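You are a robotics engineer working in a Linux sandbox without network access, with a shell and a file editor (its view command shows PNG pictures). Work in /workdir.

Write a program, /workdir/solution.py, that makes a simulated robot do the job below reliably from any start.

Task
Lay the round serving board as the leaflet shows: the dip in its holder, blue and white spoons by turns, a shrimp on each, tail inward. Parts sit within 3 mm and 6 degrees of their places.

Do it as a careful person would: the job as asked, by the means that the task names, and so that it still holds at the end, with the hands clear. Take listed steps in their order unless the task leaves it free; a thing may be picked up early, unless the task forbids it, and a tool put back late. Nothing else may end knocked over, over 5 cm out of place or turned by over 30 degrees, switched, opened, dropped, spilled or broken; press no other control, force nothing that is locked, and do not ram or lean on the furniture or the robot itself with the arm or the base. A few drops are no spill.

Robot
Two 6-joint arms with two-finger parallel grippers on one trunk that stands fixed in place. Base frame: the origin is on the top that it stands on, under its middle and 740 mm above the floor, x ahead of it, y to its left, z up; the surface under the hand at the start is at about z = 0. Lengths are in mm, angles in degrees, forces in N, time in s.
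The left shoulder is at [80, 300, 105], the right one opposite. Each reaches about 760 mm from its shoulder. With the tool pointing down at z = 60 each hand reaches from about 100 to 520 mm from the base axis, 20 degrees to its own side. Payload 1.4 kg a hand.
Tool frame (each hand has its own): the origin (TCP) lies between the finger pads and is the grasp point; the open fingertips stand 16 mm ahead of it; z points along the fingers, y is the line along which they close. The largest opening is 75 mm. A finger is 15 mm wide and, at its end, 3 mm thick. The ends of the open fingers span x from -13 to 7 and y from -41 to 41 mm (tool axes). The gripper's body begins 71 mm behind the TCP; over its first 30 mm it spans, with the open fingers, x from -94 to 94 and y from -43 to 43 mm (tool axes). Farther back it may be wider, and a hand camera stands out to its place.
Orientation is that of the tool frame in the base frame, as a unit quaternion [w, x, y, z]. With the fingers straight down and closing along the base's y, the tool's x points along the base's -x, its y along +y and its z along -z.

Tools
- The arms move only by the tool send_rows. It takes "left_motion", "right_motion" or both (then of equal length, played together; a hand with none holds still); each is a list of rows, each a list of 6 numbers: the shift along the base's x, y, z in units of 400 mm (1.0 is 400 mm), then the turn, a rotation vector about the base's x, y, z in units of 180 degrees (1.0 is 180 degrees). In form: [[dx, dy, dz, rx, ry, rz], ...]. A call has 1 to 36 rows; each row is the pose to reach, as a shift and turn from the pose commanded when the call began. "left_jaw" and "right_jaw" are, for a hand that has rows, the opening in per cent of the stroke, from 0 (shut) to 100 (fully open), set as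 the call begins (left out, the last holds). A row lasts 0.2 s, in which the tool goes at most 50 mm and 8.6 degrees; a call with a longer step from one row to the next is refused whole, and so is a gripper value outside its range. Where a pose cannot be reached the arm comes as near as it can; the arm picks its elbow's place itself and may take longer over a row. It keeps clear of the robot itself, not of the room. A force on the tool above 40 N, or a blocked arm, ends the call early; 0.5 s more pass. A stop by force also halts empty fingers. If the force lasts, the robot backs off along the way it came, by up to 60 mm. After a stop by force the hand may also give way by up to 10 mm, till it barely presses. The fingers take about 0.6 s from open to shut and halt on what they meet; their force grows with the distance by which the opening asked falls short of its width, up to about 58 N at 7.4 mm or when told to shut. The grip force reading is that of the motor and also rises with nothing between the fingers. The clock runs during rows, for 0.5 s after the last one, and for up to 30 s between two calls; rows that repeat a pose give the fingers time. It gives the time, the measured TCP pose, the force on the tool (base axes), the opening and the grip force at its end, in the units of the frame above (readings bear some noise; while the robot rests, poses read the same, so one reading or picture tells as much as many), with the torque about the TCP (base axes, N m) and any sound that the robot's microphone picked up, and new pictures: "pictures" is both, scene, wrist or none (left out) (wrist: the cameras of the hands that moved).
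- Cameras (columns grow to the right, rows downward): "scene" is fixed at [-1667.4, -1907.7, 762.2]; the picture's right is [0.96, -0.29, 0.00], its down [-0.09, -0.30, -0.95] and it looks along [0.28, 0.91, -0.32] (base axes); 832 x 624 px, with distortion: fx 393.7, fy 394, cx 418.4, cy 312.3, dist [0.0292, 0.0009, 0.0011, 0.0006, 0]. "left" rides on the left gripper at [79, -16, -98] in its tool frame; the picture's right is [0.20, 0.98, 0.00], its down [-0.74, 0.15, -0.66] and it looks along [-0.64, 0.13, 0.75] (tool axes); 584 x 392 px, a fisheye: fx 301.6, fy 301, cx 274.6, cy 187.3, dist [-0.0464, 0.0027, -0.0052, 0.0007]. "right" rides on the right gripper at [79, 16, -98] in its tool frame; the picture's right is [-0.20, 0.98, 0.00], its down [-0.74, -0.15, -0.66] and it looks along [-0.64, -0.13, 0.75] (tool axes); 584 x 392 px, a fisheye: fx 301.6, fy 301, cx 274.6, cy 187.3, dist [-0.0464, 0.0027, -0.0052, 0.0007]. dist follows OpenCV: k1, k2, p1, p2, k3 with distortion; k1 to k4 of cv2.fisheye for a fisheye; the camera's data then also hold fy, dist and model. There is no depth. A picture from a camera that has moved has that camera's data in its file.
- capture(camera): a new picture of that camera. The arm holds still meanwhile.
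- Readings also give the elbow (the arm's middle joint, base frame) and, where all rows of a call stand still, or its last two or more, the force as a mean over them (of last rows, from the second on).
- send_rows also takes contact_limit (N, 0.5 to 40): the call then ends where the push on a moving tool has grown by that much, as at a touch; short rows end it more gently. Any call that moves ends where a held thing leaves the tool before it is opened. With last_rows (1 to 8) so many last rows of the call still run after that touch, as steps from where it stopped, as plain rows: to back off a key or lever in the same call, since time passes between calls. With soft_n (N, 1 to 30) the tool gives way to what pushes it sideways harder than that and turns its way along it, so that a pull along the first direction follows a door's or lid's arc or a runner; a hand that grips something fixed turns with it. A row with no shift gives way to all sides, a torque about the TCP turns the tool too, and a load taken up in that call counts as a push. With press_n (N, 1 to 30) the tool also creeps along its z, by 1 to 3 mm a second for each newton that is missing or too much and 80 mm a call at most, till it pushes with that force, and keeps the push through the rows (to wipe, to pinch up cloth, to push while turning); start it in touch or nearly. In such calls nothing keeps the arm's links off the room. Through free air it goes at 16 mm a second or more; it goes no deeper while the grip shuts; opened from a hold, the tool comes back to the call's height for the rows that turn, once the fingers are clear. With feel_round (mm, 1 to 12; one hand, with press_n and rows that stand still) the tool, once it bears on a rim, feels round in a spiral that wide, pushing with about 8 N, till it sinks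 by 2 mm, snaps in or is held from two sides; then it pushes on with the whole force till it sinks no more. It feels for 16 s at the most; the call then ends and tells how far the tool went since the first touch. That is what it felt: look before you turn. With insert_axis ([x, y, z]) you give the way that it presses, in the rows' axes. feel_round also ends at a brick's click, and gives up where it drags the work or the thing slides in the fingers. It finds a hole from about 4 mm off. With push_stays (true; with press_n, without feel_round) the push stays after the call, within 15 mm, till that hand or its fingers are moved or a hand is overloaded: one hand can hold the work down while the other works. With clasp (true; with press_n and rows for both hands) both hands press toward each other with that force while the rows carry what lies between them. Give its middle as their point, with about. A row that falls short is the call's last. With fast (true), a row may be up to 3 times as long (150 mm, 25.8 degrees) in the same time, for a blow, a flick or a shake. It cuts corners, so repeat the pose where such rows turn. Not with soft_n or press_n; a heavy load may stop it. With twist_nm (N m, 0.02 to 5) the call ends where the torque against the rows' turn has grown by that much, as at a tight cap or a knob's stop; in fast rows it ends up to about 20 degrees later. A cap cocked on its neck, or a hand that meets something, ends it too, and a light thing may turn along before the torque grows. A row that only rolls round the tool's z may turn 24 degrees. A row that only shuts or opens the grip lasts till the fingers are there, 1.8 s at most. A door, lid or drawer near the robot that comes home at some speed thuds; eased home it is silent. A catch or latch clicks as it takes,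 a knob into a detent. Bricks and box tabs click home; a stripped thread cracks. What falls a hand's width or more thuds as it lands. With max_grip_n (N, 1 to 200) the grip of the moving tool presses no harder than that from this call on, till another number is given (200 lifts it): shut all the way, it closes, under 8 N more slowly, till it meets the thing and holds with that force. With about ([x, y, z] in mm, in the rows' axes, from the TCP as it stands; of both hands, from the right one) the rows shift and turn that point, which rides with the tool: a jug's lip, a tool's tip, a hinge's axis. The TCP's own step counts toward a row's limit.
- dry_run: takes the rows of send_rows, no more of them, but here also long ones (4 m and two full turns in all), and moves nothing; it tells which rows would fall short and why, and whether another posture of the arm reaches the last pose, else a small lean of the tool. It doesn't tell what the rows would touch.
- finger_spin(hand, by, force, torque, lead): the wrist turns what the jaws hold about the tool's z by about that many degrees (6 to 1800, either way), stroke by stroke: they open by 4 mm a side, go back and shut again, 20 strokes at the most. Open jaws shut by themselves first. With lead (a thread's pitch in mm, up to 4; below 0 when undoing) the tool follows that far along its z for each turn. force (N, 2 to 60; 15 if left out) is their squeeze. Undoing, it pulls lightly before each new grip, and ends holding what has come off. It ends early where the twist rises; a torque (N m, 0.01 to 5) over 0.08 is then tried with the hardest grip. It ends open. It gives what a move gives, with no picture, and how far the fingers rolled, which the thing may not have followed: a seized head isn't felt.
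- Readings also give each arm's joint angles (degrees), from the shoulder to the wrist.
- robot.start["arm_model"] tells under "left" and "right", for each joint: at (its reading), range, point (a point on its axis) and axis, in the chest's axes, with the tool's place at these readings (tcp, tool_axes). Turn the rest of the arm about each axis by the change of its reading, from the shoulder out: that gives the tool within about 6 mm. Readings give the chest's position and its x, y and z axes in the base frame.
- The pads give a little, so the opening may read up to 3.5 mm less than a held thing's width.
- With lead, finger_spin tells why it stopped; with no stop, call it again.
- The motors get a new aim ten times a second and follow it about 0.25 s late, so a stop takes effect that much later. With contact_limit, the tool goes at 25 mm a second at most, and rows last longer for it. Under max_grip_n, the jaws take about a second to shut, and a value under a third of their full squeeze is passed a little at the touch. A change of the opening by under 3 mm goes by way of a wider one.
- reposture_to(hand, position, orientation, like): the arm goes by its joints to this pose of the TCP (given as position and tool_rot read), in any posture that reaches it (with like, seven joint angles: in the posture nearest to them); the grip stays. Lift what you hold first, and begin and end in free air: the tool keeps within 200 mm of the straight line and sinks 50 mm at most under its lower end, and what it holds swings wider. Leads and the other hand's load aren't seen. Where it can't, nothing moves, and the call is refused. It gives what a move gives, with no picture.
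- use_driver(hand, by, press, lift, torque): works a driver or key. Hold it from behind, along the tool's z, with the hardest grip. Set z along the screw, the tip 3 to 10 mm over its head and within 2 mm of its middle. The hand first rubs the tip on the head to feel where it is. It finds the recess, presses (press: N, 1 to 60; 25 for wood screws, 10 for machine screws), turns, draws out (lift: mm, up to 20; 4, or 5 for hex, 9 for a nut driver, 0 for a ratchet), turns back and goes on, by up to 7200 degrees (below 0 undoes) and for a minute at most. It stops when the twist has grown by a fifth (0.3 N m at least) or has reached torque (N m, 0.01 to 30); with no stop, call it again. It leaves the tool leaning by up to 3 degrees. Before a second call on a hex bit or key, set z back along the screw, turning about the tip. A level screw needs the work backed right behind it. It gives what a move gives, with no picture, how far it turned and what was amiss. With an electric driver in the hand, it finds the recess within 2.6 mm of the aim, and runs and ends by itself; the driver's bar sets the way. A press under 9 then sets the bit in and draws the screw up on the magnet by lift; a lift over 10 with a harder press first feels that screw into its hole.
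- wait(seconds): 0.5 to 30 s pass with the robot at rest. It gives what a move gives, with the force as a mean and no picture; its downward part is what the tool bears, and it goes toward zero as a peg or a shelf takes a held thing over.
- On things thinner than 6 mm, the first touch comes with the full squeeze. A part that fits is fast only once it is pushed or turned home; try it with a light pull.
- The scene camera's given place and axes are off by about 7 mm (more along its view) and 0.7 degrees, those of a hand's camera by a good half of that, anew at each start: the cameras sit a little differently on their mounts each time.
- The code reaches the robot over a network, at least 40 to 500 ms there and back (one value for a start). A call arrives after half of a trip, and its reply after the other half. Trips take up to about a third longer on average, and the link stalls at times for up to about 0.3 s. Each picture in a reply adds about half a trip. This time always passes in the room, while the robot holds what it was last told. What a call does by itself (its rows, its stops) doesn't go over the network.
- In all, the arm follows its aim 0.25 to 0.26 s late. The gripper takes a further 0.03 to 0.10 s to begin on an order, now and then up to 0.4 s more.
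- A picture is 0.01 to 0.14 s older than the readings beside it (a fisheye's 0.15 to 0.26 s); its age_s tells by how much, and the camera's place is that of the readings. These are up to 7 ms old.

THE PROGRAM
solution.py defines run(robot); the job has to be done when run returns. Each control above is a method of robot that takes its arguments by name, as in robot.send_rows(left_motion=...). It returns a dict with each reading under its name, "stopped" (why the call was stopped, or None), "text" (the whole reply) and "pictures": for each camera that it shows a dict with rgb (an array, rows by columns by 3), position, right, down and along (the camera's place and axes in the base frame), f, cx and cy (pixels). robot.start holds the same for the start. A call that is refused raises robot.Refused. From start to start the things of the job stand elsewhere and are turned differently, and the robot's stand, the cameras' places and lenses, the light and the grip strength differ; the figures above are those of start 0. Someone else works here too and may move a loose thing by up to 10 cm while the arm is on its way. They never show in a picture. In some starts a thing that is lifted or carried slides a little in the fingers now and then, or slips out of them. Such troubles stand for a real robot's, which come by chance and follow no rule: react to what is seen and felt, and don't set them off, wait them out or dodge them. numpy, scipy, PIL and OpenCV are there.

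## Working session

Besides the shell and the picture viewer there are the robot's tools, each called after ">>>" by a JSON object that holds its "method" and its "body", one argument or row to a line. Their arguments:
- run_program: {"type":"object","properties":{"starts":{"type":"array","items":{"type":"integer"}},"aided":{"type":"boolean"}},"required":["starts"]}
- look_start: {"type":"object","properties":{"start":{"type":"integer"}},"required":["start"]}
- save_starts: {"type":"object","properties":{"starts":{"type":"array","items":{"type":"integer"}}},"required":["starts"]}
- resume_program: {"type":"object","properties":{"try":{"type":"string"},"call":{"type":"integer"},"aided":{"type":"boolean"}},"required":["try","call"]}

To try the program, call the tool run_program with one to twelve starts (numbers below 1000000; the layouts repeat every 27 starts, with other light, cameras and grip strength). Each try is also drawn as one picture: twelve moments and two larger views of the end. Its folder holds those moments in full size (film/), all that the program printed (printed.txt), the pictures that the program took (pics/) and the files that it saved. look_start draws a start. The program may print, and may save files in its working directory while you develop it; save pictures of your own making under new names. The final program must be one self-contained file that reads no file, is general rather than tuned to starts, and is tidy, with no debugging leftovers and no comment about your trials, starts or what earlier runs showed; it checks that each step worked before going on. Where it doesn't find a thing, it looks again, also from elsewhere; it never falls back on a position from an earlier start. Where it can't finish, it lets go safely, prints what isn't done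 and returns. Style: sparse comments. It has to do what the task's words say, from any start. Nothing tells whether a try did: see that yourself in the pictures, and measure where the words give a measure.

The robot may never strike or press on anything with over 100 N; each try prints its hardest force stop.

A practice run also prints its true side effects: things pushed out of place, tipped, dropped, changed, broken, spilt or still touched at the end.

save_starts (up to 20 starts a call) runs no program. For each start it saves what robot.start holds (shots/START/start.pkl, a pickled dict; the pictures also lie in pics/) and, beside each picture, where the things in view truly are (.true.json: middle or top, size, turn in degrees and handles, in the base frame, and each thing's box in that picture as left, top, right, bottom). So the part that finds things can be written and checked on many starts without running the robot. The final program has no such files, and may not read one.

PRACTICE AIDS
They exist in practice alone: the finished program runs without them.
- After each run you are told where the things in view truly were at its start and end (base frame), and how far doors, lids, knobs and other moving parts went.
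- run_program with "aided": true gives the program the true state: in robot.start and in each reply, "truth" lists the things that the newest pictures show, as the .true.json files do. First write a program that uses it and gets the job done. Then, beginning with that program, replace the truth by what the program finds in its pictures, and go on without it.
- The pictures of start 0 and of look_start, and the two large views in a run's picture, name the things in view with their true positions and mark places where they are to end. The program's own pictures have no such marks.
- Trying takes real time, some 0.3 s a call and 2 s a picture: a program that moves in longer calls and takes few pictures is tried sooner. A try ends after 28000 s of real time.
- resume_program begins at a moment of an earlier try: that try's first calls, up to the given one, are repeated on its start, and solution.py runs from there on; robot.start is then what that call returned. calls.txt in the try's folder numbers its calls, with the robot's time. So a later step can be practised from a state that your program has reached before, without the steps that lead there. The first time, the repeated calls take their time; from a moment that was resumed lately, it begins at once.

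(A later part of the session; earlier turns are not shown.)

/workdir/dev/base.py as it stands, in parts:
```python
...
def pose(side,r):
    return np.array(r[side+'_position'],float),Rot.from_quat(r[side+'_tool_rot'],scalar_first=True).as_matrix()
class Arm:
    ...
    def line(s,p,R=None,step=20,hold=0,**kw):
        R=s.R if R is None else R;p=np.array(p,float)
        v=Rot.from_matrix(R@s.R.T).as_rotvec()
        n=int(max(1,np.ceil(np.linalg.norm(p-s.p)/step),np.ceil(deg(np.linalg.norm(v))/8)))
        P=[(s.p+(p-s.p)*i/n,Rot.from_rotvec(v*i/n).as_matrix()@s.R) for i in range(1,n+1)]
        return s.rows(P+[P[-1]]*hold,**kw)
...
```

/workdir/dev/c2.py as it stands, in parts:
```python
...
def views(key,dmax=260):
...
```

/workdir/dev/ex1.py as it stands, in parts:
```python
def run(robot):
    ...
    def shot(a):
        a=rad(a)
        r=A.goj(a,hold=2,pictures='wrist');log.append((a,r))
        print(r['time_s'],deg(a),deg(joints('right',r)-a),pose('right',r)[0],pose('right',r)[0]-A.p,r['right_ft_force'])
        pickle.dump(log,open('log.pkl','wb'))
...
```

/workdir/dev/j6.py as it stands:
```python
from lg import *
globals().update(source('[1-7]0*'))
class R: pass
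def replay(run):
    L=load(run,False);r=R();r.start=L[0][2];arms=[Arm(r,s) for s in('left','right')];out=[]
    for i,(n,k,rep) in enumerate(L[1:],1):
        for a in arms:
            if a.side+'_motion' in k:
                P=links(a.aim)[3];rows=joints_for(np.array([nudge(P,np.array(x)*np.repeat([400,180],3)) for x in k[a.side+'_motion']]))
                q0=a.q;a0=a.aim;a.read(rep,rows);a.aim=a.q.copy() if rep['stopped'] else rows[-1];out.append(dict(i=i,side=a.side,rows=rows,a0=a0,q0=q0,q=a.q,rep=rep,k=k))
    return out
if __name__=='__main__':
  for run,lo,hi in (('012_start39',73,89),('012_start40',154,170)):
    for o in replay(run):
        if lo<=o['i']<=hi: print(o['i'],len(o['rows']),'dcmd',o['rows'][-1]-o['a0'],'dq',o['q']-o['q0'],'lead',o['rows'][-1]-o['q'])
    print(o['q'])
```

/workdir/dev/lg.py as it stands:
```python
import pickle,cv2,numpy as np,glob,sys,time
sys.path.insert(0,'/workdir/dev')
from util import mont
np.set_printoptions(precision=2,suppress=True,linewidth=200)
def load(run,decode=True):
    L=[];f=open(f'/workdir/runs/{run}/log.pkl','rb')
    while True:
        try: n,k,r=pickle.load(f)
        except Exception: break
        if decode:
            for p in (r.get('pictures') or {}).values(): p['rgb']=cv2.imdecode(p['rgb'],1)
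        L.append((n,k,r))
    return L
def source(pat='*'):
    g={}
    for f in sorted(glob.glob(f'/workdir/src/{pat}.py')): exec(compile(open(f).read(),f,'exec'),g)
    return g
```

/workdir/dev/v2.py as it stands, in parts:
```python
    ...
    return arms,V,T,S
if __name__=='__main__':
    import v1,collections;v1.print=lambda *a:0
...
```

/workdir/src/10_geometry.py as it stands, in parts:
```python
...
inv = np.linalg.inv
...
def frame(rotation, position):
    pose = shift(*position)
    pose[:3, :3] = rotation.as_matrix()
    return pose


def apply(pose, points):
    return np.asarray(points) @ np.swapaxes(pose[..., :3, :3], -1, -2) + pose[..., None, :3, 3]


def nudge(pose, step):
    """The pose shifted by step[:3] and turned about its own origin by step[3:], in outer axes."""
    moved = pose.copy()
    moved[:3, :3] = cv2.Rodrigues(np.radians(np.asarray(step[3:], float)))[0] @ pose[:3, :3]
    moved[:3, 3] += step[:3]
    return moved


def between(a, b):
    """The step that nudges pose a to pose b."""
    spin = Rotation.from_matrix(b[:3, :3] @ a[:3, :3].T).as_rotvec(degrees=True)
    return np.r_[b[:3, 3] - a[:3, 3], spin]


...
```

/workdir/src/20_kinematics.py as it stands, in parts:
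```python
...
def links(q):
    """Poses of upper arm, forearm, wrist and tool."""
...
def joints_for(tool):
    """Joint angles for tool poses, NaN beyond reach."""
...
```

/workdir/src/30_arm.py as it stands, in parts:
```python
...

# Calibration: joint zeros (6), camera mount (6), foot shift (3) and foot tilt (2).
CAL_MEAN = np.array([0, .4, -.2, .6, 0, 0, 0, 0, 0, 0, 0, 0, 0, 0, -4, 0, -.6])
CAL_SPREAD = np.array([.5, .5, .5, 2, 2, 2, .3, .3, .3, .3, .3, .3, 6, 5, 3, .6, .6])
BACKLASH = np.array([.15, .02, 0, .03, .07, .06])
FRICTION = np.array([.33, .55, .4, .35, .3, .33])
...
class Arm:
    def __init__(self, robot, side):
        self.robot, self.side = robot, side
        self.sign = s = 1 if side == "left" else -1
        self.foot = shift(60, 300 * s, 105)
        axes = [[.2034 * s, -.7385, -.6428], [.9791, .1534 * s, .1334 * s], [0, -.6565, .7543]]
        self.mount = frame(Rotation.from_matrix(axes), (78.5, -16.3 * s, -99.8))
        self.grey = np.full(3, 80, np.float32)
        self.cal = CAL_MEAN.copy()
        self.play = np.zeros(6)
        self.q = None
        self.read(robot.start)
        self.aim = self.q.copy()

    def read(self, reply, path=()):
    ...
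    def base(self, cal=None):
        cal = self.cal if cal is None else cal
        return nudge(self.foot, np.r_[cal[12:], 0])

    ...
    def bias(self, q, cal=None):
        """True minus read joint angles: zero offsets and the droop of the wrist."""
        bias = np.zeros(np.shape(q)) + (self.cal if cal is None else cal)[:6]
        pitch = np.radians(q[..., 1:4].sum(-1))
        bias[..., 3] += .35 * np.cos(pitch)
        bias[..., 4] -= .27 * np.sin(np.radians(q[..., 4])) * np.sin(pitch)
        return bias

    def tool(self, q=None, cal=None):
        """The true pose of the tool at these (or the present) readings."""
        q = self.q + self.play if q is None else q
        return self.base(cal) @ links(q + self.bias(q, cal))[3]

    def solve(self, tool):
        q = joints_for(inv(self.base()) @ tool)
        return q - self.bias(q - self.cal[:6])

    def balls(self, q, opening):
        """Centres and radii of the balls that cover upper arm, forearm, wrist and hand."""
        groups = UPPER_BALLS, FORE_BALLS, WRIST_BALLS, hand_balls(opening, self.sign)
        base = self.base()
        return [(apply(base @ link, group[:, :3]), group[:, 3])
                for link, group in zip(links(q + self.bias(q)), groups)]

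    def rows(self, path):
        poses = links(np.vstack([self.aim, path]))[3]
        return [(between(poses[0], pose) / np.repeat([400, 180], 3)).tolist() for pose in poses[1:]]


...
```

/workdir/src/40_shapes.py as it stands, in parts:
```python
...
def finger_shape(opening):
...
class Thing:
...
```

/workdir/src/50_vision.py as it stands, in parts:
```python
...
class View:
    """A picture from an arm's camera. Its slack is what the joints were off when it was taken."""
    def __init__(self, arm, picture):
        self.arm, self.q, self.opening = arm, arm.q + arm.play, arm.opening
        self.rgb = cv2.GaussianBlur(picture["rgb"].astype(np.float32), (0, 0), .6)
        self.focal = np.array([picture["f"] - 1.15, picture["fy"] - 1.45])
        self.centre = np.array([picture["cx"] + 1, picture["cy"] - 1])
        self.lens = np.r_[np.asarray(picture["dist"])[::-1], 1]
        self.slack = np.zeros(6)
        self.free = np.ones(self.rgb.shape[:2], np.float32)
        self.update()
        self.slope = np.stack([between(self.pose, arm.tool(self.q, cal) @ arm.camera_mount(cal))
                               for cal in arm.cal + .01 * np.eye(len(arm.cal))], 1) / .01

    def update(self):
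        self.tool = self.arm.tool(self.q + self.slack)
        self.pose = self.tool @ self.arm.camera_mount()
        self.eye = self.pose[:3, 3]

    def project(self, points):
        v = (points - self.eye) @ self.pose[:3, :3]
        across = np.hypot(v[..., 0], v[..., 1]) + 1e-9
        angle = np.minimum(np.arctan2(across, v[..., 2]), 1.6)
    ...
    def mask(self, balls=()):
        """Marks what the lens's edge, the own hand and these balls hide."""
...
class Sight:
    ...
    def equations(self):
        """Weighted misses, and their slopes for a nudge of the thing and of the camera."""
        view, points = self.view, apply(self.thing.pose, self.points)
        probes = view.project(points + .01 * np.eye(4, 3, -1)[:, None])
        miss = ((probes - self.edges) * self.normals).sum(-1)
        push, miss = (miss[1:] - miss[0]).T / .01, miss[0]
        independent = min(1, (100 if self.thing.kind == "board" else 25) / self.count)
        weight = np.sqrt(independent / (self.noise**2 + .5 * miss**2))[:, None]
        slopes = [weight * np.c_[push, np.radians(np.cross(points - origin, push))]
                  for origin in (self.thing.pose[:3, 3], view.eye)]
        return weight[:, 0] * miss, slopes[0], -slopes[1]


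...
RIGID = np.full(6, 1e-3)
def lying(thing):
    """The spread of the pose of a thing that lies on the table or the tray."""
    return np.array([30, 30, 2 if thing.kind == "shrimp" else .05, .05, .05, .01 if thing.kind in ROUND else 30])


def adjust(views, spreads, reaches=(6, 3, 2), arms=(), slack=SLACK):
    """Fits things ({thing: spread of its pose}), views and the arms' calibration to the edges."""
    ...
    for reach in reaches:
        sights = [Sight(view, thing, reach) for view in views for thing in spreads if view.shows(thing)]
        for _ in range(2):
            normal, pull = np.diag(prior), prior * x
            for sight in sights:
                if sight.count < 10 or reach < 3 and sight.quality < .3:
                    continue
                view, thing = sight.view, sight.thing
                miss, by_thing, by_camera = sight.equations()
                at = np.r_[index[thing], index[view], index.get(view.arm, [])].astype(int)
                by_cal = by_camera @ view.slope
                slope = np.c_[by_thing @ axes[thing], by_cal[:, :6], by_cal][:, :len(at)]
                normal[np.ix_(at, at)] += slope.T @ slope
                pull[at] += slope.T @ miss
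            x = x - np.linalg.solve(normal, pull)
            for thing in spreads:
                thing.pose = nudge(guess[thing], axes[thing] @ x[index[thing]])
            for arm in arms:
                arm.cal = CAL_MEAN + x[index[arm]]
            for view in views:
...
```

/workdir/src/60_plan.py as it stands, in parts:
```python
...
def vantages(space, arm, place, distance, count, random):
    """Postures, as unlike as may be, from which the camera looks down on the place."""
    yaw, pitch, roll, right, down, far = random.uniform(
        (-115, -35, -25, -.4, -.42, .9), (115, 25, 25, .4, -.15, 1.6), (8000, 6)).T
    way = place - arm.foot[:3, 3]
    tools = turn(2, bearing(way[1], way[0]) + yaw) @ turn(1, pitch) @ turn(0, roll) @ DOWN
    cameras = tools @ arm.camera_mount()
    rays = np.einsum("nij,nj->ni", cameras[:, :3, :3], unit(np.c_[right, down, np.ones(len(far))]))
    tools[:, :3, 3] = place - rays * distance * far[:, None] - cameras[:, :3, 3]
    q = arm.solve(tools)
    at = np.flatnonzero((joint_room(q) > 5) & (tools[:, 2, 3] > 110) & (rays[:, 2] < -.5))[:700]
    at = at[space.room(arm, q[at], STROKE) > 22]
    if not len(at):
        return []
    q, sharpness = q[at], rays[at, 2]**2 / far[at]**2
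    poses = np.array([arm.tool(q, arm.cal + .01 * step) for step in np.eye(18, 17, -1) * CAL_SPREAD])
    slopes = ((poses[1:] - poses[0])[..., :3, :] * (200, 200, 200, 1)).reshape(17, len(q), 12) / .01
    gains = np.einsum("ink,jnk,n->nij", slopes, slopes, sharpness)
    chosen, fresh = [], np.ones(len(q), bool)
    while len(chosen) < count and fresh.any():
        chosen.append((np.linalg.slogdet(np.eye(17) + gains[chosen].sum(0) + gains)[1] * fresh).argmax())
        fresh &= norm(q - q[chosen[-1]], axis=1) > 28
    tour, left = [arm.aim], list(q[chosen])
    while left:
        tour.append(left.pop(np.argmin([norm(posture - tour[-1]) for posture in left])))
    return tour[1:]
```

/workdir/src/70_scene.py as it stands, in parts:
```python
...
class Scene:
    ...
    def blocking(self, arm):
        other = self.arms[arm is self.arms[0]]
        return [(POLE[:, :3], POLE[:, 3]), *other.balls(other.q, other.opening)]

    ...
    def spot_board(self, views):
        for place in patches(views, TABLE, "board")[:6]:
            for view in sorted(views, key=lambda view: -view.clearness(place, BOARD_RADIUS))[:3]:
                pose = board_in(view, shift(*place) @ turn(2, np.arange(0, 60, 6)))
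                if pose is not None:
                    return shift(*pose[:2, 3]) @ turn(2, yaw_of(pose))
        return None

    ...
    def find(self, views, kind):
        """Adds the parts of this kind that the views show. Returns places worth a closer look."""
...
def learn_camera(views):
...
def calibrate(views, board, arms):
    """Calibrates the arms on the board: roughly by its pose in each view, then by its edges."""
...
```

View /workdir/view/m.png

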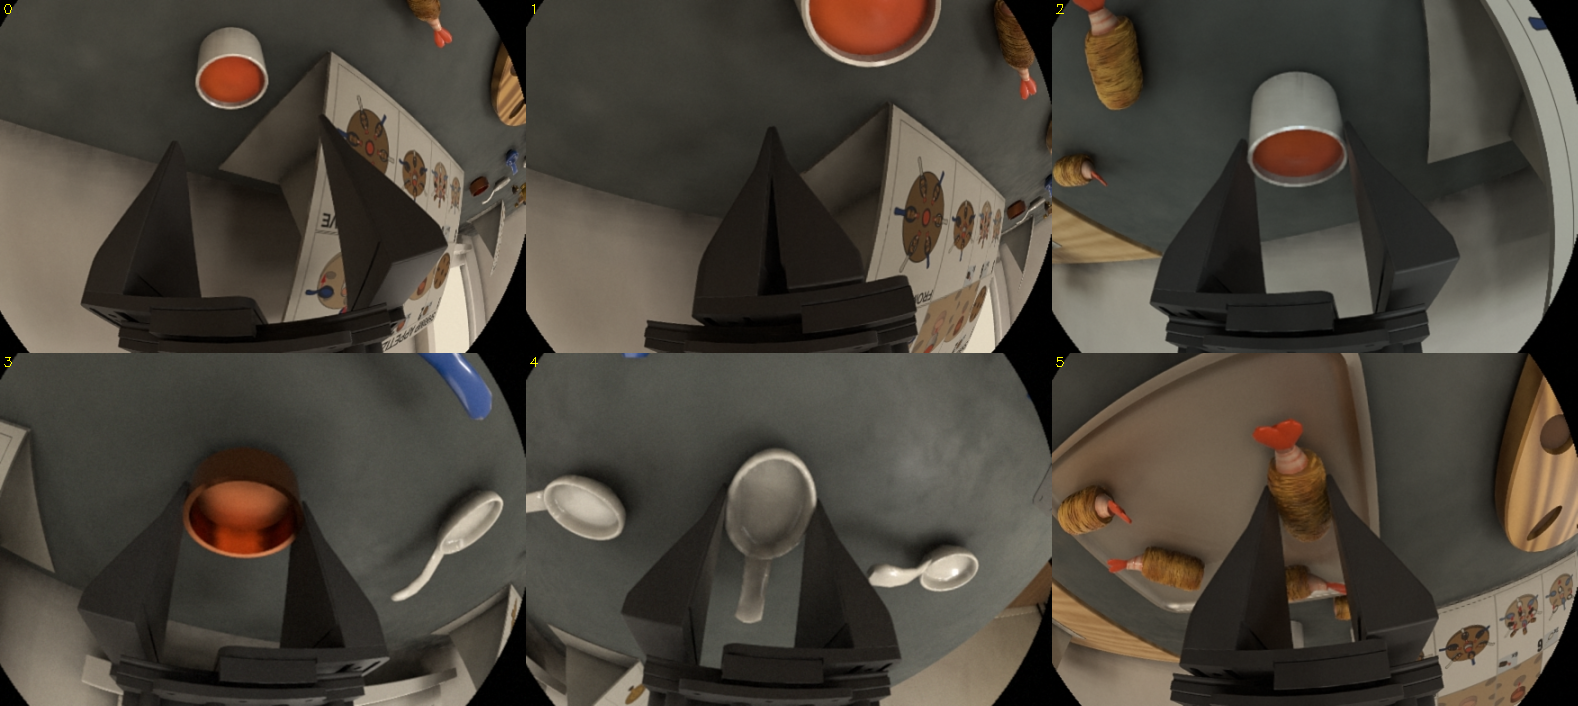

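>>> {"method": "run_program", "body": {
  "starts": [11],
  "aided": true
}}

```text
start 11: the program crashed; ended at 333 s after 316 calls; force stops 1, the hardest at 40 N; side effects: none; picture: runs/013_start11/film.png
truly, at the start (base frame, mm): round serving board middle [264.0, -362.0, 12.0], turned -86.0 degrees; baked kataifi shrimp middle [102.0, -602.0, 18.0], turned -14.0 degrees; white tasting spoon middle [152.0, 33.0, 17.0], turned 14.0 degrees; baked kataifi shrimp middle [133.0, -756.0, 18.0], turned -23.0 degrees; blue tasting spoon middle [260.0, -125.0, 17.0], turned -113.0 degrees; baked kataifi shrimp middle [222.0, -618.0, 18.0], turned 32.0 degrees; white tasting spoon middle [261.0, 56.0, 17.0], turned 92.0 degrees; baked kataifi shrimp middle [202.0, -715.0, 18.0], turned -79.0 degrees; blue tasting spoon middle [391.0, -122.0, 17.0], turned 96.0 degrees; baked kataifi shrimp middle [419.0, -702.0, 14.0], turned 83.0 degrees; white tasting spoon middle [374.0, 89.0, 17.0], turned -10.0 degrees; baked kataifi shrimp middle [321.0, -753.0, 14.0], turned 23.0 degrees; copper dip holder middle [474.0, -77.0, 14.0], turned 32.0 degrees; pepper dip cup middle [404.0, -571.0, 21.0], turned 28.0 degrees; brass crank middle [367.0, 338.0, 17.0], turned -78.0 degrees; domed brass lid middle [240.0, 350.0, 12.0], turned -90.0 degrees
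truly, at the end (base frame, mm): round serving board middle [264.0, -362.0, 12.0], turned -86.0 degrees; blue tasting spoon middle [96.0, -136.0, 17.0], turned 56.0 degrees; baked kataifi shrimp middle [102.0, -602.0, 18.0], turned -14.0 degrees; baked kataifi shrimp middle [133.0, -756.0, 18.0], turned -23.0 degrees; blue tasting spoon middle [260.0, -125.0, 17.0], turned -113.0 degrees; baked kataifi shrimp middle [222.0, -618.0, 18.0], turned 32.0 degrees; white tasting spoon middle [261.0, 56.0, 17.0], turned 92.0 degrees; baked kataifi shrimp middle [202.0, -715.0, 18.0], turned -79.0 degrees; blue tasting spoon middle [391.0, -122.0, 17.0], turned 96.0 degrees; baked kataifi shrimp middle [419.0, -702.0, 14.0], turned 83.0 degrees; white tasting spoon middle [374.0, 89.0, 17.0], turned -10.0 degrees; baked kataifi shrimp middle [321.0, -753.0, 14.0], turned 23.0 degrees; copper dip holder middle [474.0, -77.0, 14.0], turned 32.0 degrees; pepper dip cup middle [404.0, -571.0, 21.0], turned 28.0 degrees; flanged mill foot middle [290.0, 610.0, 26.0], turned -90.0 degrees; brass barrel middle [300.0, 460.0, 50.0], turned -90.0 degrees
real 178 s, cpu 2 s, 3 pics
Traceback (most recent call last):
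  File "solution.py", line 331, in run
    try: _run(_R)
         ~~~~^^^^
  File "solution.py", line 309, in run
    drive(P)
    ~~~~~^^^
  File "solution.py", line 293, in drive
    raise Trouble(reply["stopped"])
<run_path>.Trouble: stopped in row 2 (right hand): the force on the tool passed its limit at 40 N (the readings are from after the stop); the commanded pose is now the measured one
```

```bash
cd /workdir/dev && cat > j8.py <<'E'
from j6 import *
O=replay('013_start11')
for o in O[-4:]:
    if o['side']=='right': print(o['i'],o['rows'][0]-o['q0'],o['q']-o['q0'],o['q'],o['rep']['right_position'],o['rep']['right_ft_force'])
O=[o for o in O if len(o['rows'])==2 and o['i']>3]
im=np.full((4*260,6*280,3),255,np.uint8)
for o in O:
    row=2*(o['side']=='right')+(o['i']>174);A=o['rows'][0]-o['q0'];d=o['q']-o['q0']
    for j in range(6):
        cv2.circle(im,(int(j*280+140+A[j]*50),int(row*260+130-np.clip(d[j],-1.25,1.25)*100)),2,(0,0,200) if (abs(A)>.1).all() else (0,0,0),-1)
for r in range(4):
    for k in(-1,-.5,0,.5,1): cv2.line(im,(0,int(r*260+130+k*100)),(1680,int(r*260+130+k*100)),(200,200,200) if k else (255,0,0))
for j in range(6):
    for k in range(-2,3): cv2.line(im,(j*280+140+k*50,0),(j*280+140+k*50,1040),(200,200,200) if k else (255,0,0))
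cv2.imwrite('../view/m.png',im)
E
python j8.py
```

```text
315 [-1.32 -0.    0.    2.01 -0.   -0.  ] [-1.76  2.4  -0.49  4.2  -0.83 -1.2 ] [-109.43   27.71   10.04   78.33   -0.61  -63.8 ] [-62.2, -522.2, 29.3] [0.3, -0.1, -0.3]
316 [-0.   -0.    1.46 -0.    0.63 -0.  ] [-1.15  1.06  0.44  1.78 -0.78 -0.5 ] [-110.58   28.77   10.48   80.12   -1.39  -64.3 ] [-65.5, -510.1, 28.8] [0.8, -0.8, -0.2]
```

View /workdir/view/m.png

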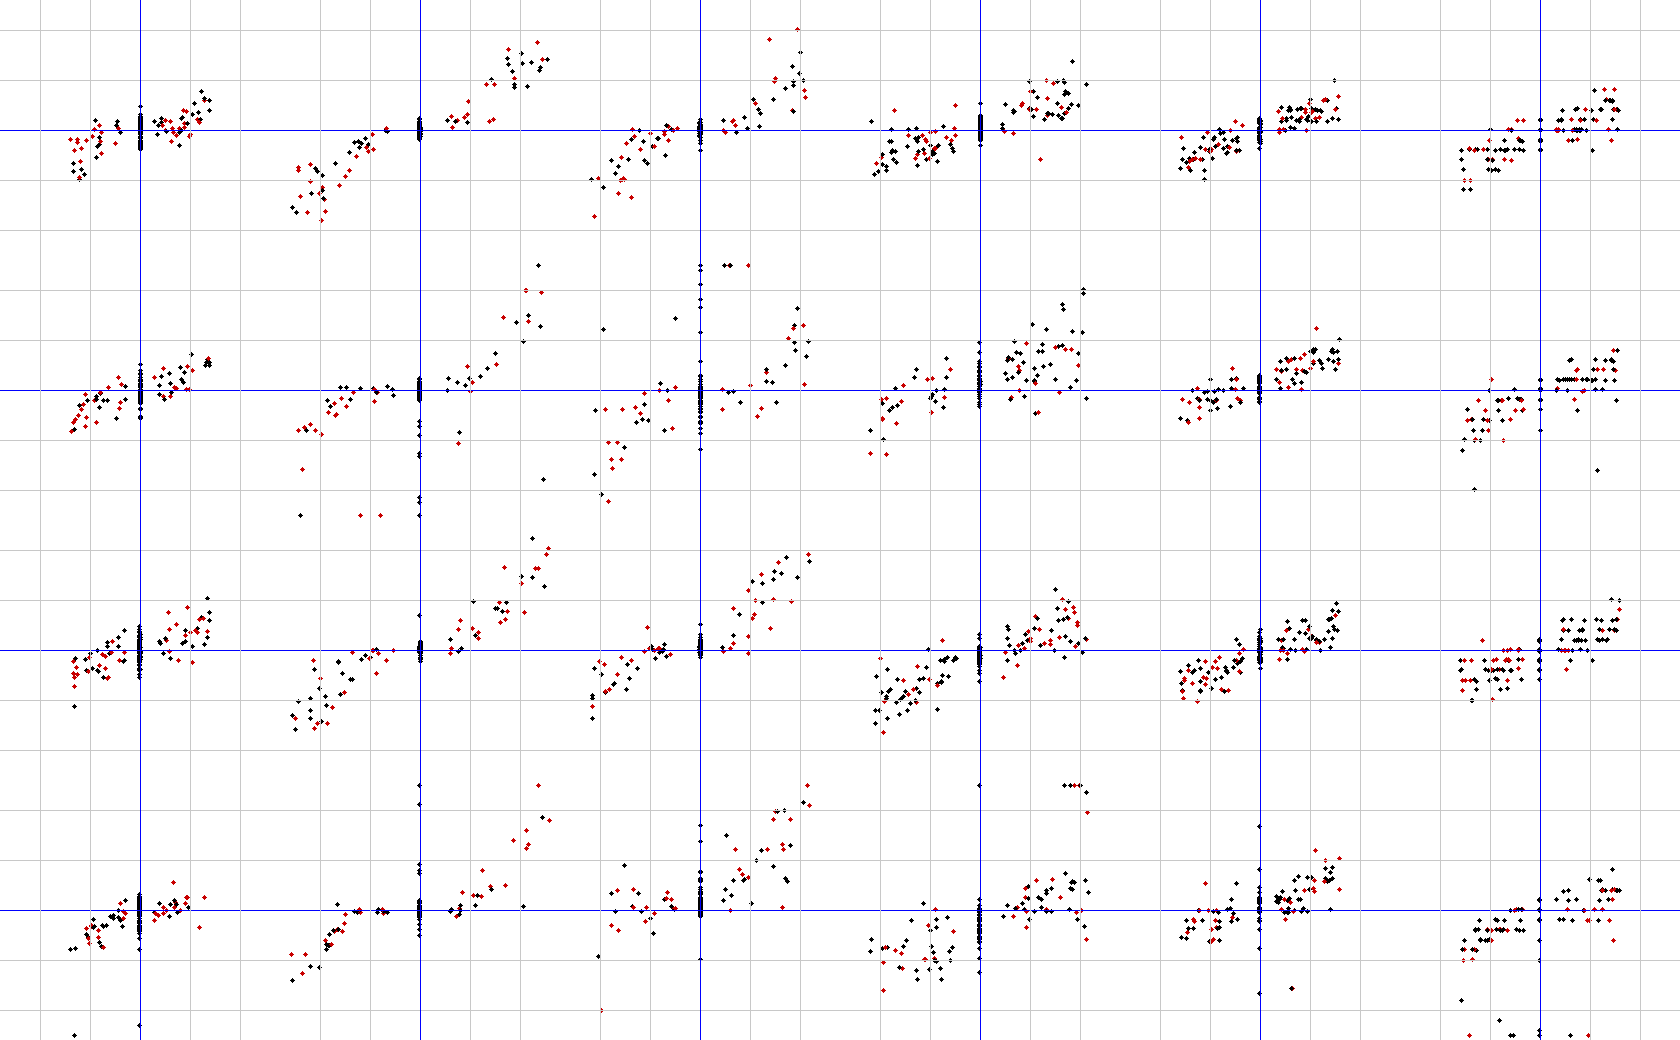

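```bash
cd /workdir/dev && cat > j8.py <<'E'
from j6 import *
O=replay('013_start11')
for side in('left','right'):
    P=[o for o in O if len(o['rows'])==2 and 4<o['i']<170 and o['side']==side]
    A=np.array([o['rows'][0]-o['q0'] for o in P]);d=np.array([o['q']-o['q0'] for o in P]);L=np.array([o['a0']-o['q0'] for o in P])
    for j in range(6):
        z=abs(A[:,j])<.05;c=np.polyfit(L[z,j],d[z,j],1)
        X=np.c_[A,L[:,j],np.ones(len(A))];w=np.linalg.lstsq(X,d[:,j],rcond=None)[0]
        print(side,j,'A=0: sd %.2f slope %.2f res %.2f'%(d[z,j].std(),c[0],(d[z,j]-np.polyval(c,L[z,j])).std()),w,(d[:,j]-X@w).std().round(2))
for k in range(20,50): print(A[k,[0,3]],d[k,[0,3]],P[k]['rep']['right_joint angles'][0],P[k]['q'][0].round(2),P[k]['rows'][1][0].round(2))
E
python j8.py
```

```text
left 0 A=0: sd 0.09 slope -0.21 res 0.09 [ 0.16  0.   -0.01  0.   -0.02 -0.03 -0.11 -0.02] 0.1
left 1 A=0: sd 0.04 slope 0.01 res 0.04 [-0.04  0.27  0.01 -0.    0.   -0.    0.02  0.01] 0.1
left 2 A=0: sd 0.04 slope 0.00 res 0.04 [ 0.04 -0.01  0.24  0.   -0.01  0.02 -0.02  0.  ] 0.12
left 3 A=0: sd 0.08 slope -0.12 res 0.07 [-0.    0.02  0.01  0.15  0.01 -0.   -0.13  0.03] 0.12
left 4 A=0: sd 0.07 slope -0.16 res 0.06 [ 0.01 -0.01  0.01  0.    0.19  0.01 -0.07 -0.01] 0.08
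left 5 A=0: sd 0.06 slope 0.01 res 0.06 [-0.01 -0.   -0.02  0.01 -0.    0.18 -0.05 -0.04] 0.11
right 0 A=0: sd 0.10 slope -0.09 res 0.10 [ 0.17  0.    0.   -0.02 -0.02  0.   -0.09 -0.01] 0.11
right 1 A=0: sd 0.05 slope 0.01 res 0.05 [-0.02  0.27  0.    0.02 -0.   -0.01  0.05  0.02] 0.12
right 2 A=0: sd 0.05 slope -0.01 res 0.04 [-0.02  0.01  0.25  0.02  0.02 -0.01  0.01  0.08] 0.13
right 3 A=0: sd 0.08 slope -0.11 res 0.07 [-0.01 -0.    0.01  0.2   0.01  0.   -0.08 -0.07] 0.13
right 4 A=0: sd 0.08 slope -0.04 res 0.08 [ 0.02 -0.    0.   -0.01  0.19 -0.01  0.   -0.03] 0.1
right 5 A=0: sd 0.08 slope 0.05 res 0.08 [-0.01  0.01 -0.01 -0.03  0.    0.18  0.02 -0.03] 0.1
[-0. -0.] [-0.09 -0.  ] -95.4 -95.4 -95.31
[-0.    1.15] [0.03 0.32] -95.4 -95.37 -95.4
[-0. -0.] [-0.03  0.  ] -95.4 -95.41 -95.37
[0.9 1.7] [0.15 0.41] -95.3 -95.26 -95.41
[0.46 0.95] [-0.03  0.09] -95.3 -95.29 -95.26
[-0. -0.] [0.2  0.11] -95.1 -95.09 -95.29
[-0.   -1.83] [ 0.08 -0.42] -95.0 -95.01 -95.09
[-0. -0.] [-0.01 -0.04] -95.0 -95.01 -95.01
[ 0.96 -1.01] [ 0.42 -0.3 ] -94.6 -94.59 -95.01
[ 0.39 -0.75] [ 0.09 -0.26] -94.5 -94.5 -94.59
[-0. -0.] [ 0.02 -0.11] -94.5 -94.49 -94.5
[-0.   -2.01] [ 0.09 -0.6 ] -94.4 -94.4 -94.49
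[-0. -0.] [-0.18 -0.11] -94.6 -94.58 -94.4
[0.76 1.78] [-0.11  0.32] -94.7 -94.69 -94.58
[ 0.85 -1.28] [ 0.07 -0.38] -94.6 -94.62 -94.69
[-0. -0.] [ 0.01 -0.04] -94.6 -94.61 -94.62
[-0.  -1.2] [ 0.02 -0.29] -94.6 -94.59 -94.61
[-0. -0.] [ 0.01 -0.11] -94.6 -94.58 -94.59
[-0.64  0.96] [-0.28  0.19] -94.9 -94.86 -94.58
[-1.07 -1.85] [-0.2  -0.19] -95.1 -95.06 -94.86
[-0. -0.] [-0.19  0.01] -95.2 -95.25 -95.06
[-0.   0.7] [-0.11 -0.01] -95.4 -95.36 -95.25
[-0. -0.] [-0.01  0.01] -95.4 -95.37 -95.36
[-0.81 -1.32] [-0.15 -0.4 ] -95.5 -95.52 -95.37
[-0.32  1.51] [-0.12  0.6 ] -95.6 -95.64 -95.52
[-0. -0.] [-0.06  0.02] -95.7 -95.7 -95.64
[-0.   -1.21] [ 0.18 -0.42] -95.5 -95.52 -95.7
[-0. -0.] [-0.15 -0.08] -95.7 -95.67 -95.52
[ 0.72 -1.43] [ 0.26 -0.45] -95.4 -95.42 -95.67
[ 1.16 -1.12] [ 0.22 -0.29] -95.2 -95.2 -95.42
```

```bash
cd /workdir/dev && cat > j8.py <<'E'
from j6 import *
O=replay('013_start11')
for side in('left','right'):
    P=[o for o in O if len(o['rows'])==2 and 4<o['i']<170 and o['side']==side];s=1 if side=='left' else -1
    A=np.array([o['rows'][0]-o['q0'] for o in P])
    a=np.array([o['rep'][side+'_joint angles'] for o in P]).T;D=np.array([-s*a[0],a[1],a[3]-90,a[4],s*(a[5]-90),-s*a[6]]).T
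    T=np.array([frame(Rotation.from_quat(o['rep'][side+'_tool_rot'],scalar_first=True),np.array(o['rep'][side+'_position'])-[60,300*s,105]) for o in P])
    print('FK(direct)-pose',np.array([between(x,y) for x,y in zip(links(D)[3],T)]).std(0),'IK(pose)-direct',(joints_for(T)-D).std(0))
    E=np.array([o['rep'][side+'_elbow'] for o in P])-[60,300*s,105];print('elbow',(links(D)[1][:,:3,3]-E).std(0),'chest',np.array([o['rep']['chest position'] for o in P]).std(0))
    for nm,Q in(('direct',D),('pose',joints_for(T)),('fused',np.array([o['q'] for o in P]))):
        d=np.diff(Q,axis=0);z=abs(A[1:])<.05;o=[]
        for j in range(6):
            k=z[1:,j]&z[:-1,j];o.append('%.3f/%.2f'%(d[z[:,j],j].std(),np.corrcoef(d[1:,j][k],d[:-1,j][k])[0,1]))
        print(side,nm,*o)
E
python j8.py 2>/dev/null
```

```text
FK(direct)-pose [0.18 0.2  0.19 0.06 0.05 0.06] IK(pose)-direct [0.05 0.05 0.06 0.06 0.06 0.05]
elbow [0.35 0.36 0.2 ] chest [0. 0. 0.]
left direct 0.095/-0.18 0.051/-0.54 0.039/-0.40 0.081/nan 0.074/nan 0.063/-0.45
left pose 0.107/-0.19 0.072/-0.52 0.078/-0.44 0.091/nan 0.088/nan 0.100/-0.58
left fused 0.093/-0.12 0.041/-0.48 0.041/-0.30 0.075/nan 0.070/nan 0.062/-0.43
FK(direct)-pose [0.18 0.21 0.18 0.07 0.05 0.06] IK(pose)-direct [0.04 0.06 0.06 0.06 0.05 0.06]
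elbow [0.29 0.33 0.35] chest [0. 0. 0.]
right direct 0.107/-0.14 0.054/-0.06 0.053/-0.37 0.077/nan 0.082/nan 0.078/-0.43
right pose 0.104/-0.08 0.072/-0.31 0.073/-0.56 0.116/nan 0.082/nan 0.089/-0.40
right fused 0.101/-0.09 0.052/-0.04 0.045/-0.27 0.076/nan 0.081/nan 0.078/-0.45
```

```bash
cd /workdir && python - <<'E'
p='/workdir/src/30_arm.py';s=open(p).read()
a=s.index('# Calibration:');b=s.index('BACKLASH =')
s=s[:a]+'''# Calibration: joint zeros (6), camera mount (6), foot shift (3), foot tilt (2) and the lens
# (focal length, its excess in y, centre (2), distortion).
CAL_MEAN = np.array([0, .4, -.2, .6, 0, 0, 0, 0, 0, 0, 0, 0, 0, 0, -4, 0, -.6, 0, 0, 0, 0, 0])
CAL_SPREAD = np.array([.5, .5, .5, 2, 2, 2, 3, 3, 3, .3, .3, .3, 6, 5, 3, .6, .6, 4, 1, 3, 3, .01])
'''+s[b:]
s=s.replace("np.r_[cal[12:], 0]","np.r_[cal[12:17], 0]")
s=s.replace("links(q + self.bias(q, cal))[3]\n","links(q + self.bias(q, cal))[3] @ self.tip\n").replace("joints_for(inv(self.base()) @ tool)","joints_for(inv(self.base()) @ tool @ inv(self.tip))")
s=s.replace("        self.grey =","        self.tip = np.eye(4)\n        self.grey =")
s=s.replace('''        base = self.base()
        return [(apply(base @ link, group[:, :3]), group[:, 3])
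                for link, group in zip(links(q + self.bias(q)), groups)]''','''        poses = [self.base() @ link for link in links(q + self.bias(q))]
        poses[3] = poses[3] @ self.tip
        return [(apply(pose, group[:, :3]), group[:, 3]) for pose, group in zip(poses, groups)]''')
open(p,'w').write(s)
p='/workdir/src/50_vision.py';s=open(p).read()
a=s.index('        self.focal = np.array([picture');b=s.index('        self.slack = np.zeros')
s=s[:a]+'''        self.stated = np.r_[[picture[key] for key in ("f", "fy", "cx", "cy")], picture["dist"]]
'''+s[b:]
s=s.replace('''        self.eye = self.pose[:3, 3]
''','''        self.eye = self.pose[:3, 3]
        f, excess, *rest = self.arm.cal[17:]
        true = self.stated + np.r_[f, f + excess, rest, 0, 0, 0]
        self.focal, self.centre, self.lens = true[:2], true[2:4], np.r_[true[:3:-1], 1]
''')
s=s.replace('''slopes for a nudge of the thing and of the camera."""''','''slopes for a nudge of the thing and for the calibration."""''')
s=s.replace('''        return weight[:, 0] * miss, slopes[0], -slopes[1]''','''        ray = (probes[0] - view.centre) / view.focal
        wider = (ray * self.normals).sum(1)
        by_lens = np.c_[wider, ray[:, 1] * self.normals[:, 1], self.normals, wider * (ray**2).sum(1) * view.focal[0]]
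        return weight[:, 0] * miss, slopes[0], np.c_[-slopes[1] @ view.slope, weight * by_lens]''')
s=s.replace("for cal in arm.cal + .01 * np.eye(len(arm.cal))]","for cal in arm.cal + .01 * np.eye(17, len(arm.cal))]")
s=s.replace("miss, by_thing, by_camera = sight","miss, by_thing, by_cal = sight").replace("                by_cal = by_camera @ view.slope\n","")
open(p,'w').write(s)
p='/workdir/src/60_plan.py';s=open(p).read();s=s.replace("np.eye(18, 17, -1)","np.eye(18, len(arm.cal), -1)");open(p,'w').write(s)
E
cd dev && cat > v4.py <<'E'
from lg import *
G=source('[1-7]0*');globals().update(G)
import v2;v2.Thing=Thing
from v2 import truth_things
class R: pass
def scene_of(run,upto=None):
    L=load(run);r=R();r.start=L[0][2];S=Scene(r);V=[];B=[]
    upto=upto or int(open(f'/workdir/runs/{run}/notes.txt').read()[1:].split()[0])
    for i,(n,k,rep) in enumerate(L[1:upto+1],1):
        for a in S.arms:
            if a.side+'_motion' in k:
                P=links(a.aim)[3];rows=joints_for(np.array([nudge(P,np.array(x)*np.repeat([400,180],3)) for x in k[a.side+'_motion']]))
                a.read(rep,rows);a.aim=a.q.copy() if rep['stopped'] else rows[-1]
        for a in S.arms:
            if a.side in (rep.get('pictures') or {}): v=View(a,rep['pictures'][a.side]);v.i=i;v.truth=rep.get('truth');V.append(v);B.append(S.blocking(a))
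    for a in S.arms: learn_camera([v for v in V[:22] if v.arm is a])
    for v,b in zip(V,B): v.update();v.mask(b)
    return S,V,L
def fingers(views):
    mean=copy.copy(views[0]);mean.slack=mean.slack*0;mean.update();mean.rgb=np.mean([v.rgb for v in views],0);mean.free=np.ones_like(mean.free);mean.free[270:]=0
    F=Thing('hand',mean.tool,finger_shape(75));adjust([mean],{F:np.array([8,8,8,.01,.01,.01])},(12,6,3,2,2),slack=RIGID);return (inv(mean.tool)@F.pose)[:3,3]
if __name__=='__main__':
  for s in (39,40,46,53):
    S,V,L=scene_of('012_start%d'%s);S.board=Thing('board',S.spot_board(V));calibrate(V,S.board,S.arms)
    for rnd in range(2):
        sg=adjust(V,{t:lying(t) for t in [S.board]+S.parts},(6,3,2,2),S.arms)
        print(s,S.board.pose[:3,3],'slack',np.std([v.slack for v in V[22:]],0))
        for a in S.arms: print('  ',a.cal[:17].round(1),a.cal[17:]*[1,1,1,1,100],fingers([v for v in V if v.arm is a]))
        for k in COUNT: S.find(V,k)
    pickle.dump(([(a.cal,a.mount,a.grey) for a in S.arms],[v.slack for v in V],[(t.kind,t.pose) for t in [S.board]+S.parts]),open('s%d.pkl'%s,'wb'))
E
python v4.py
```

```text
39 [246.81  33.71   0.  ] slack [0.05 0.03 0.02 0.07 0.08 0.07]
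   [ 0.2 -0.   0.1  5.2 -0.9  1.3  1.   1.9  4.2  0.   0.2  0.   7.   2.3 -6.4  0.1 -0.6] [-0.4  -0.12  0.86 -0.08 -0.08] [0. 0. 0.]
   [ 0.2  0.6 -0.2  1.6 -0.   2.1 -7.5 -1.7  7.3 -0.4 -0.3  0.1 -7.  -2.3 -3.9 -0.1 -1. ] [-0.43 -0.37  0.38 -0.58 -0.04] [0. 0. 0.]
39 [247.95  33.81  -0.14] slack [0.07 0.05 0.04 0.09 0.08 0.09]
   [ 0.1  0.2  0.2  4.9 -0.7  1.4  1.9  1.7  3.1 -0.   0.4  0.   7.4  2.5 -6.  -0.1 -0.5] [ 0.03 -0.32  0.82 -0.42 -0.08] [0. 0. 0.]
   [ 0.1  0.8  0.   1.2 -0.1  2.1 -6.9 -1.4  6.5 -0.5 -0.3  0.1 -7.1 -2.4 -3.3 -0.1 -1. ] [-0.23 -0.32  0.7  -0.55 -0.09] [0. 0. 0.]
40 [268.64 129.21  -0.  ] slack [0.04 0.03 0.03 0.06 0.04 0.04]
   [ 0.1  0.3 -0.2 -0.5 -0.4 -1.4 -1.7  0.6 -3.8  0.1 -0.3 -0.  -4.6  2.5 -3.7  0.2 -0.7] [-0.53 -0.33  0.87 -0.42 -0.02] [0. 0. 0.]
   [-0.4  0.7  0.   1.4  1.3  3.  -4.9  1.5  5.  -0.1 -0.1  0.1  4.6 -2.5 -2.1 -0.3 -0.8] [-0.23 -0.23  0.65 -0.62 -0.21] [0. 0. 0.]
40 [269.48 129.04  -0.08] slack [0.06 0.05 0.03 0.08 0.05 0.06]
   [ 0.2  0.5 -0.4 -0.5 -0.4 -1.3 -1.4  0.5 -3.5 -0.1 -0.2 -0.  -4.6  2.7 -3.1  0.3 -0.8] [-0.02 -0.41  1.1  -0.35 -0.08] [ 0. -0.  0.]
   [-0.5  0.6  0.3  1.1  1.2  3.  -5.   1.8  5.2 -0.2 -0.   0.1  4.4 -2.6 -1.7 -0.2 -0.6] [-0.56 -0.37  0.99 -0.43 -0.12] [-0.  0.  0.]
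46 [ 281.03 -340.58   -0.  ] slack [0.03 0.03 0.02 0.07 0.03 0.04]
   [ 0.5  0.6  0.2  0.9 -1.6  1.8 -4.1  2.1  4.3 -0.3  0.   0.   5.1 -0.6 -4.6  0.6 -1.3] [-0.34 -0.15  0.79 -1.08 -0.24] [0. 0. 0.]
   [-0.2  0.  -0.4 -1.6  0.7  0.5  0.6  1.4 -4.6 -0.2 -0.3  0.  -5.1  0.6 -2.5  0.  -0.5] [-0.12 -0.42  1.07 -0.26 -0.05] [0. 0. 0.]
46 [ 281.3  -343.77   -0.06] slack [0.06 0.05 0.03 0.07 0.05 0.08]
   [ 0.6  1.6 -0.1  0.3 -2.   1.8 -3.4  2.2  9.9 -0.3  0.   0.   4.5  3.2  5.5  0.6 -1.6] [-0.33 -0.48  1.05 -0.92 -0.  ] [-0. -0. -0.]
   [-0.2  0.2 -0.3 -1.8  0.6  0.6  1.2  1.4 -5.1 -0.3 -0.3  0.  -4.9 -2.  -2.4  0.1 -0.5] [-0.19 -0.25  1.12 -0.53 -0.11] [0. 0. 0.]
53 [323.61 234.37   0.  ] slack [0.04 0.02 0.02 0.07 0.04 0.05]
   [-0.1  0.2 -0.2  4.  -2.3 -1.6  1.7  1.9 -4.5 -0.2 -0.1 -0.1 12.5  2.  -6.2  0.3 -0.7] [-0.01 -0.19  0.58 -0.69 -0.09] [0.18 0.1  1.32]
   [  0.8   0.4  -0.6  -0.3  -4.1   5.6   3.5  -0.2  -2.   -0.5  -0.1   0.1 -12.5  -2.   -1.9  -0.1  -0.5] [-0.92 -0.42  1.17  0.01 -0.08] [ 0.  0. -0.]
53 [324.09 235.82  -0.09] slack [0.09 0.05 0.06 0.17 0.1  0.1 ]
   [ 0.1  0.4 -0.1  3.8 -2.2 -1.6  1.9  2.  -4.7 -0.2 -0.1 -0.1 12.4  2.3 -5.4  0.3 -0.7] [-0.24 -0.31  0.99 -0.4  -0.04] [ 0.51 -0.03  1.14]
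   [  0.9   0.7  -0.8  -0.7  -4.1   5.5   4.6  -0.2  -3.2  -0.4   0.1   0.1 -12.4  -2.7  -1.1  -0.1  -0.4] [-0.52 -0.41  0.93 -0.58 -0.02] [0. 0. 0.]
```

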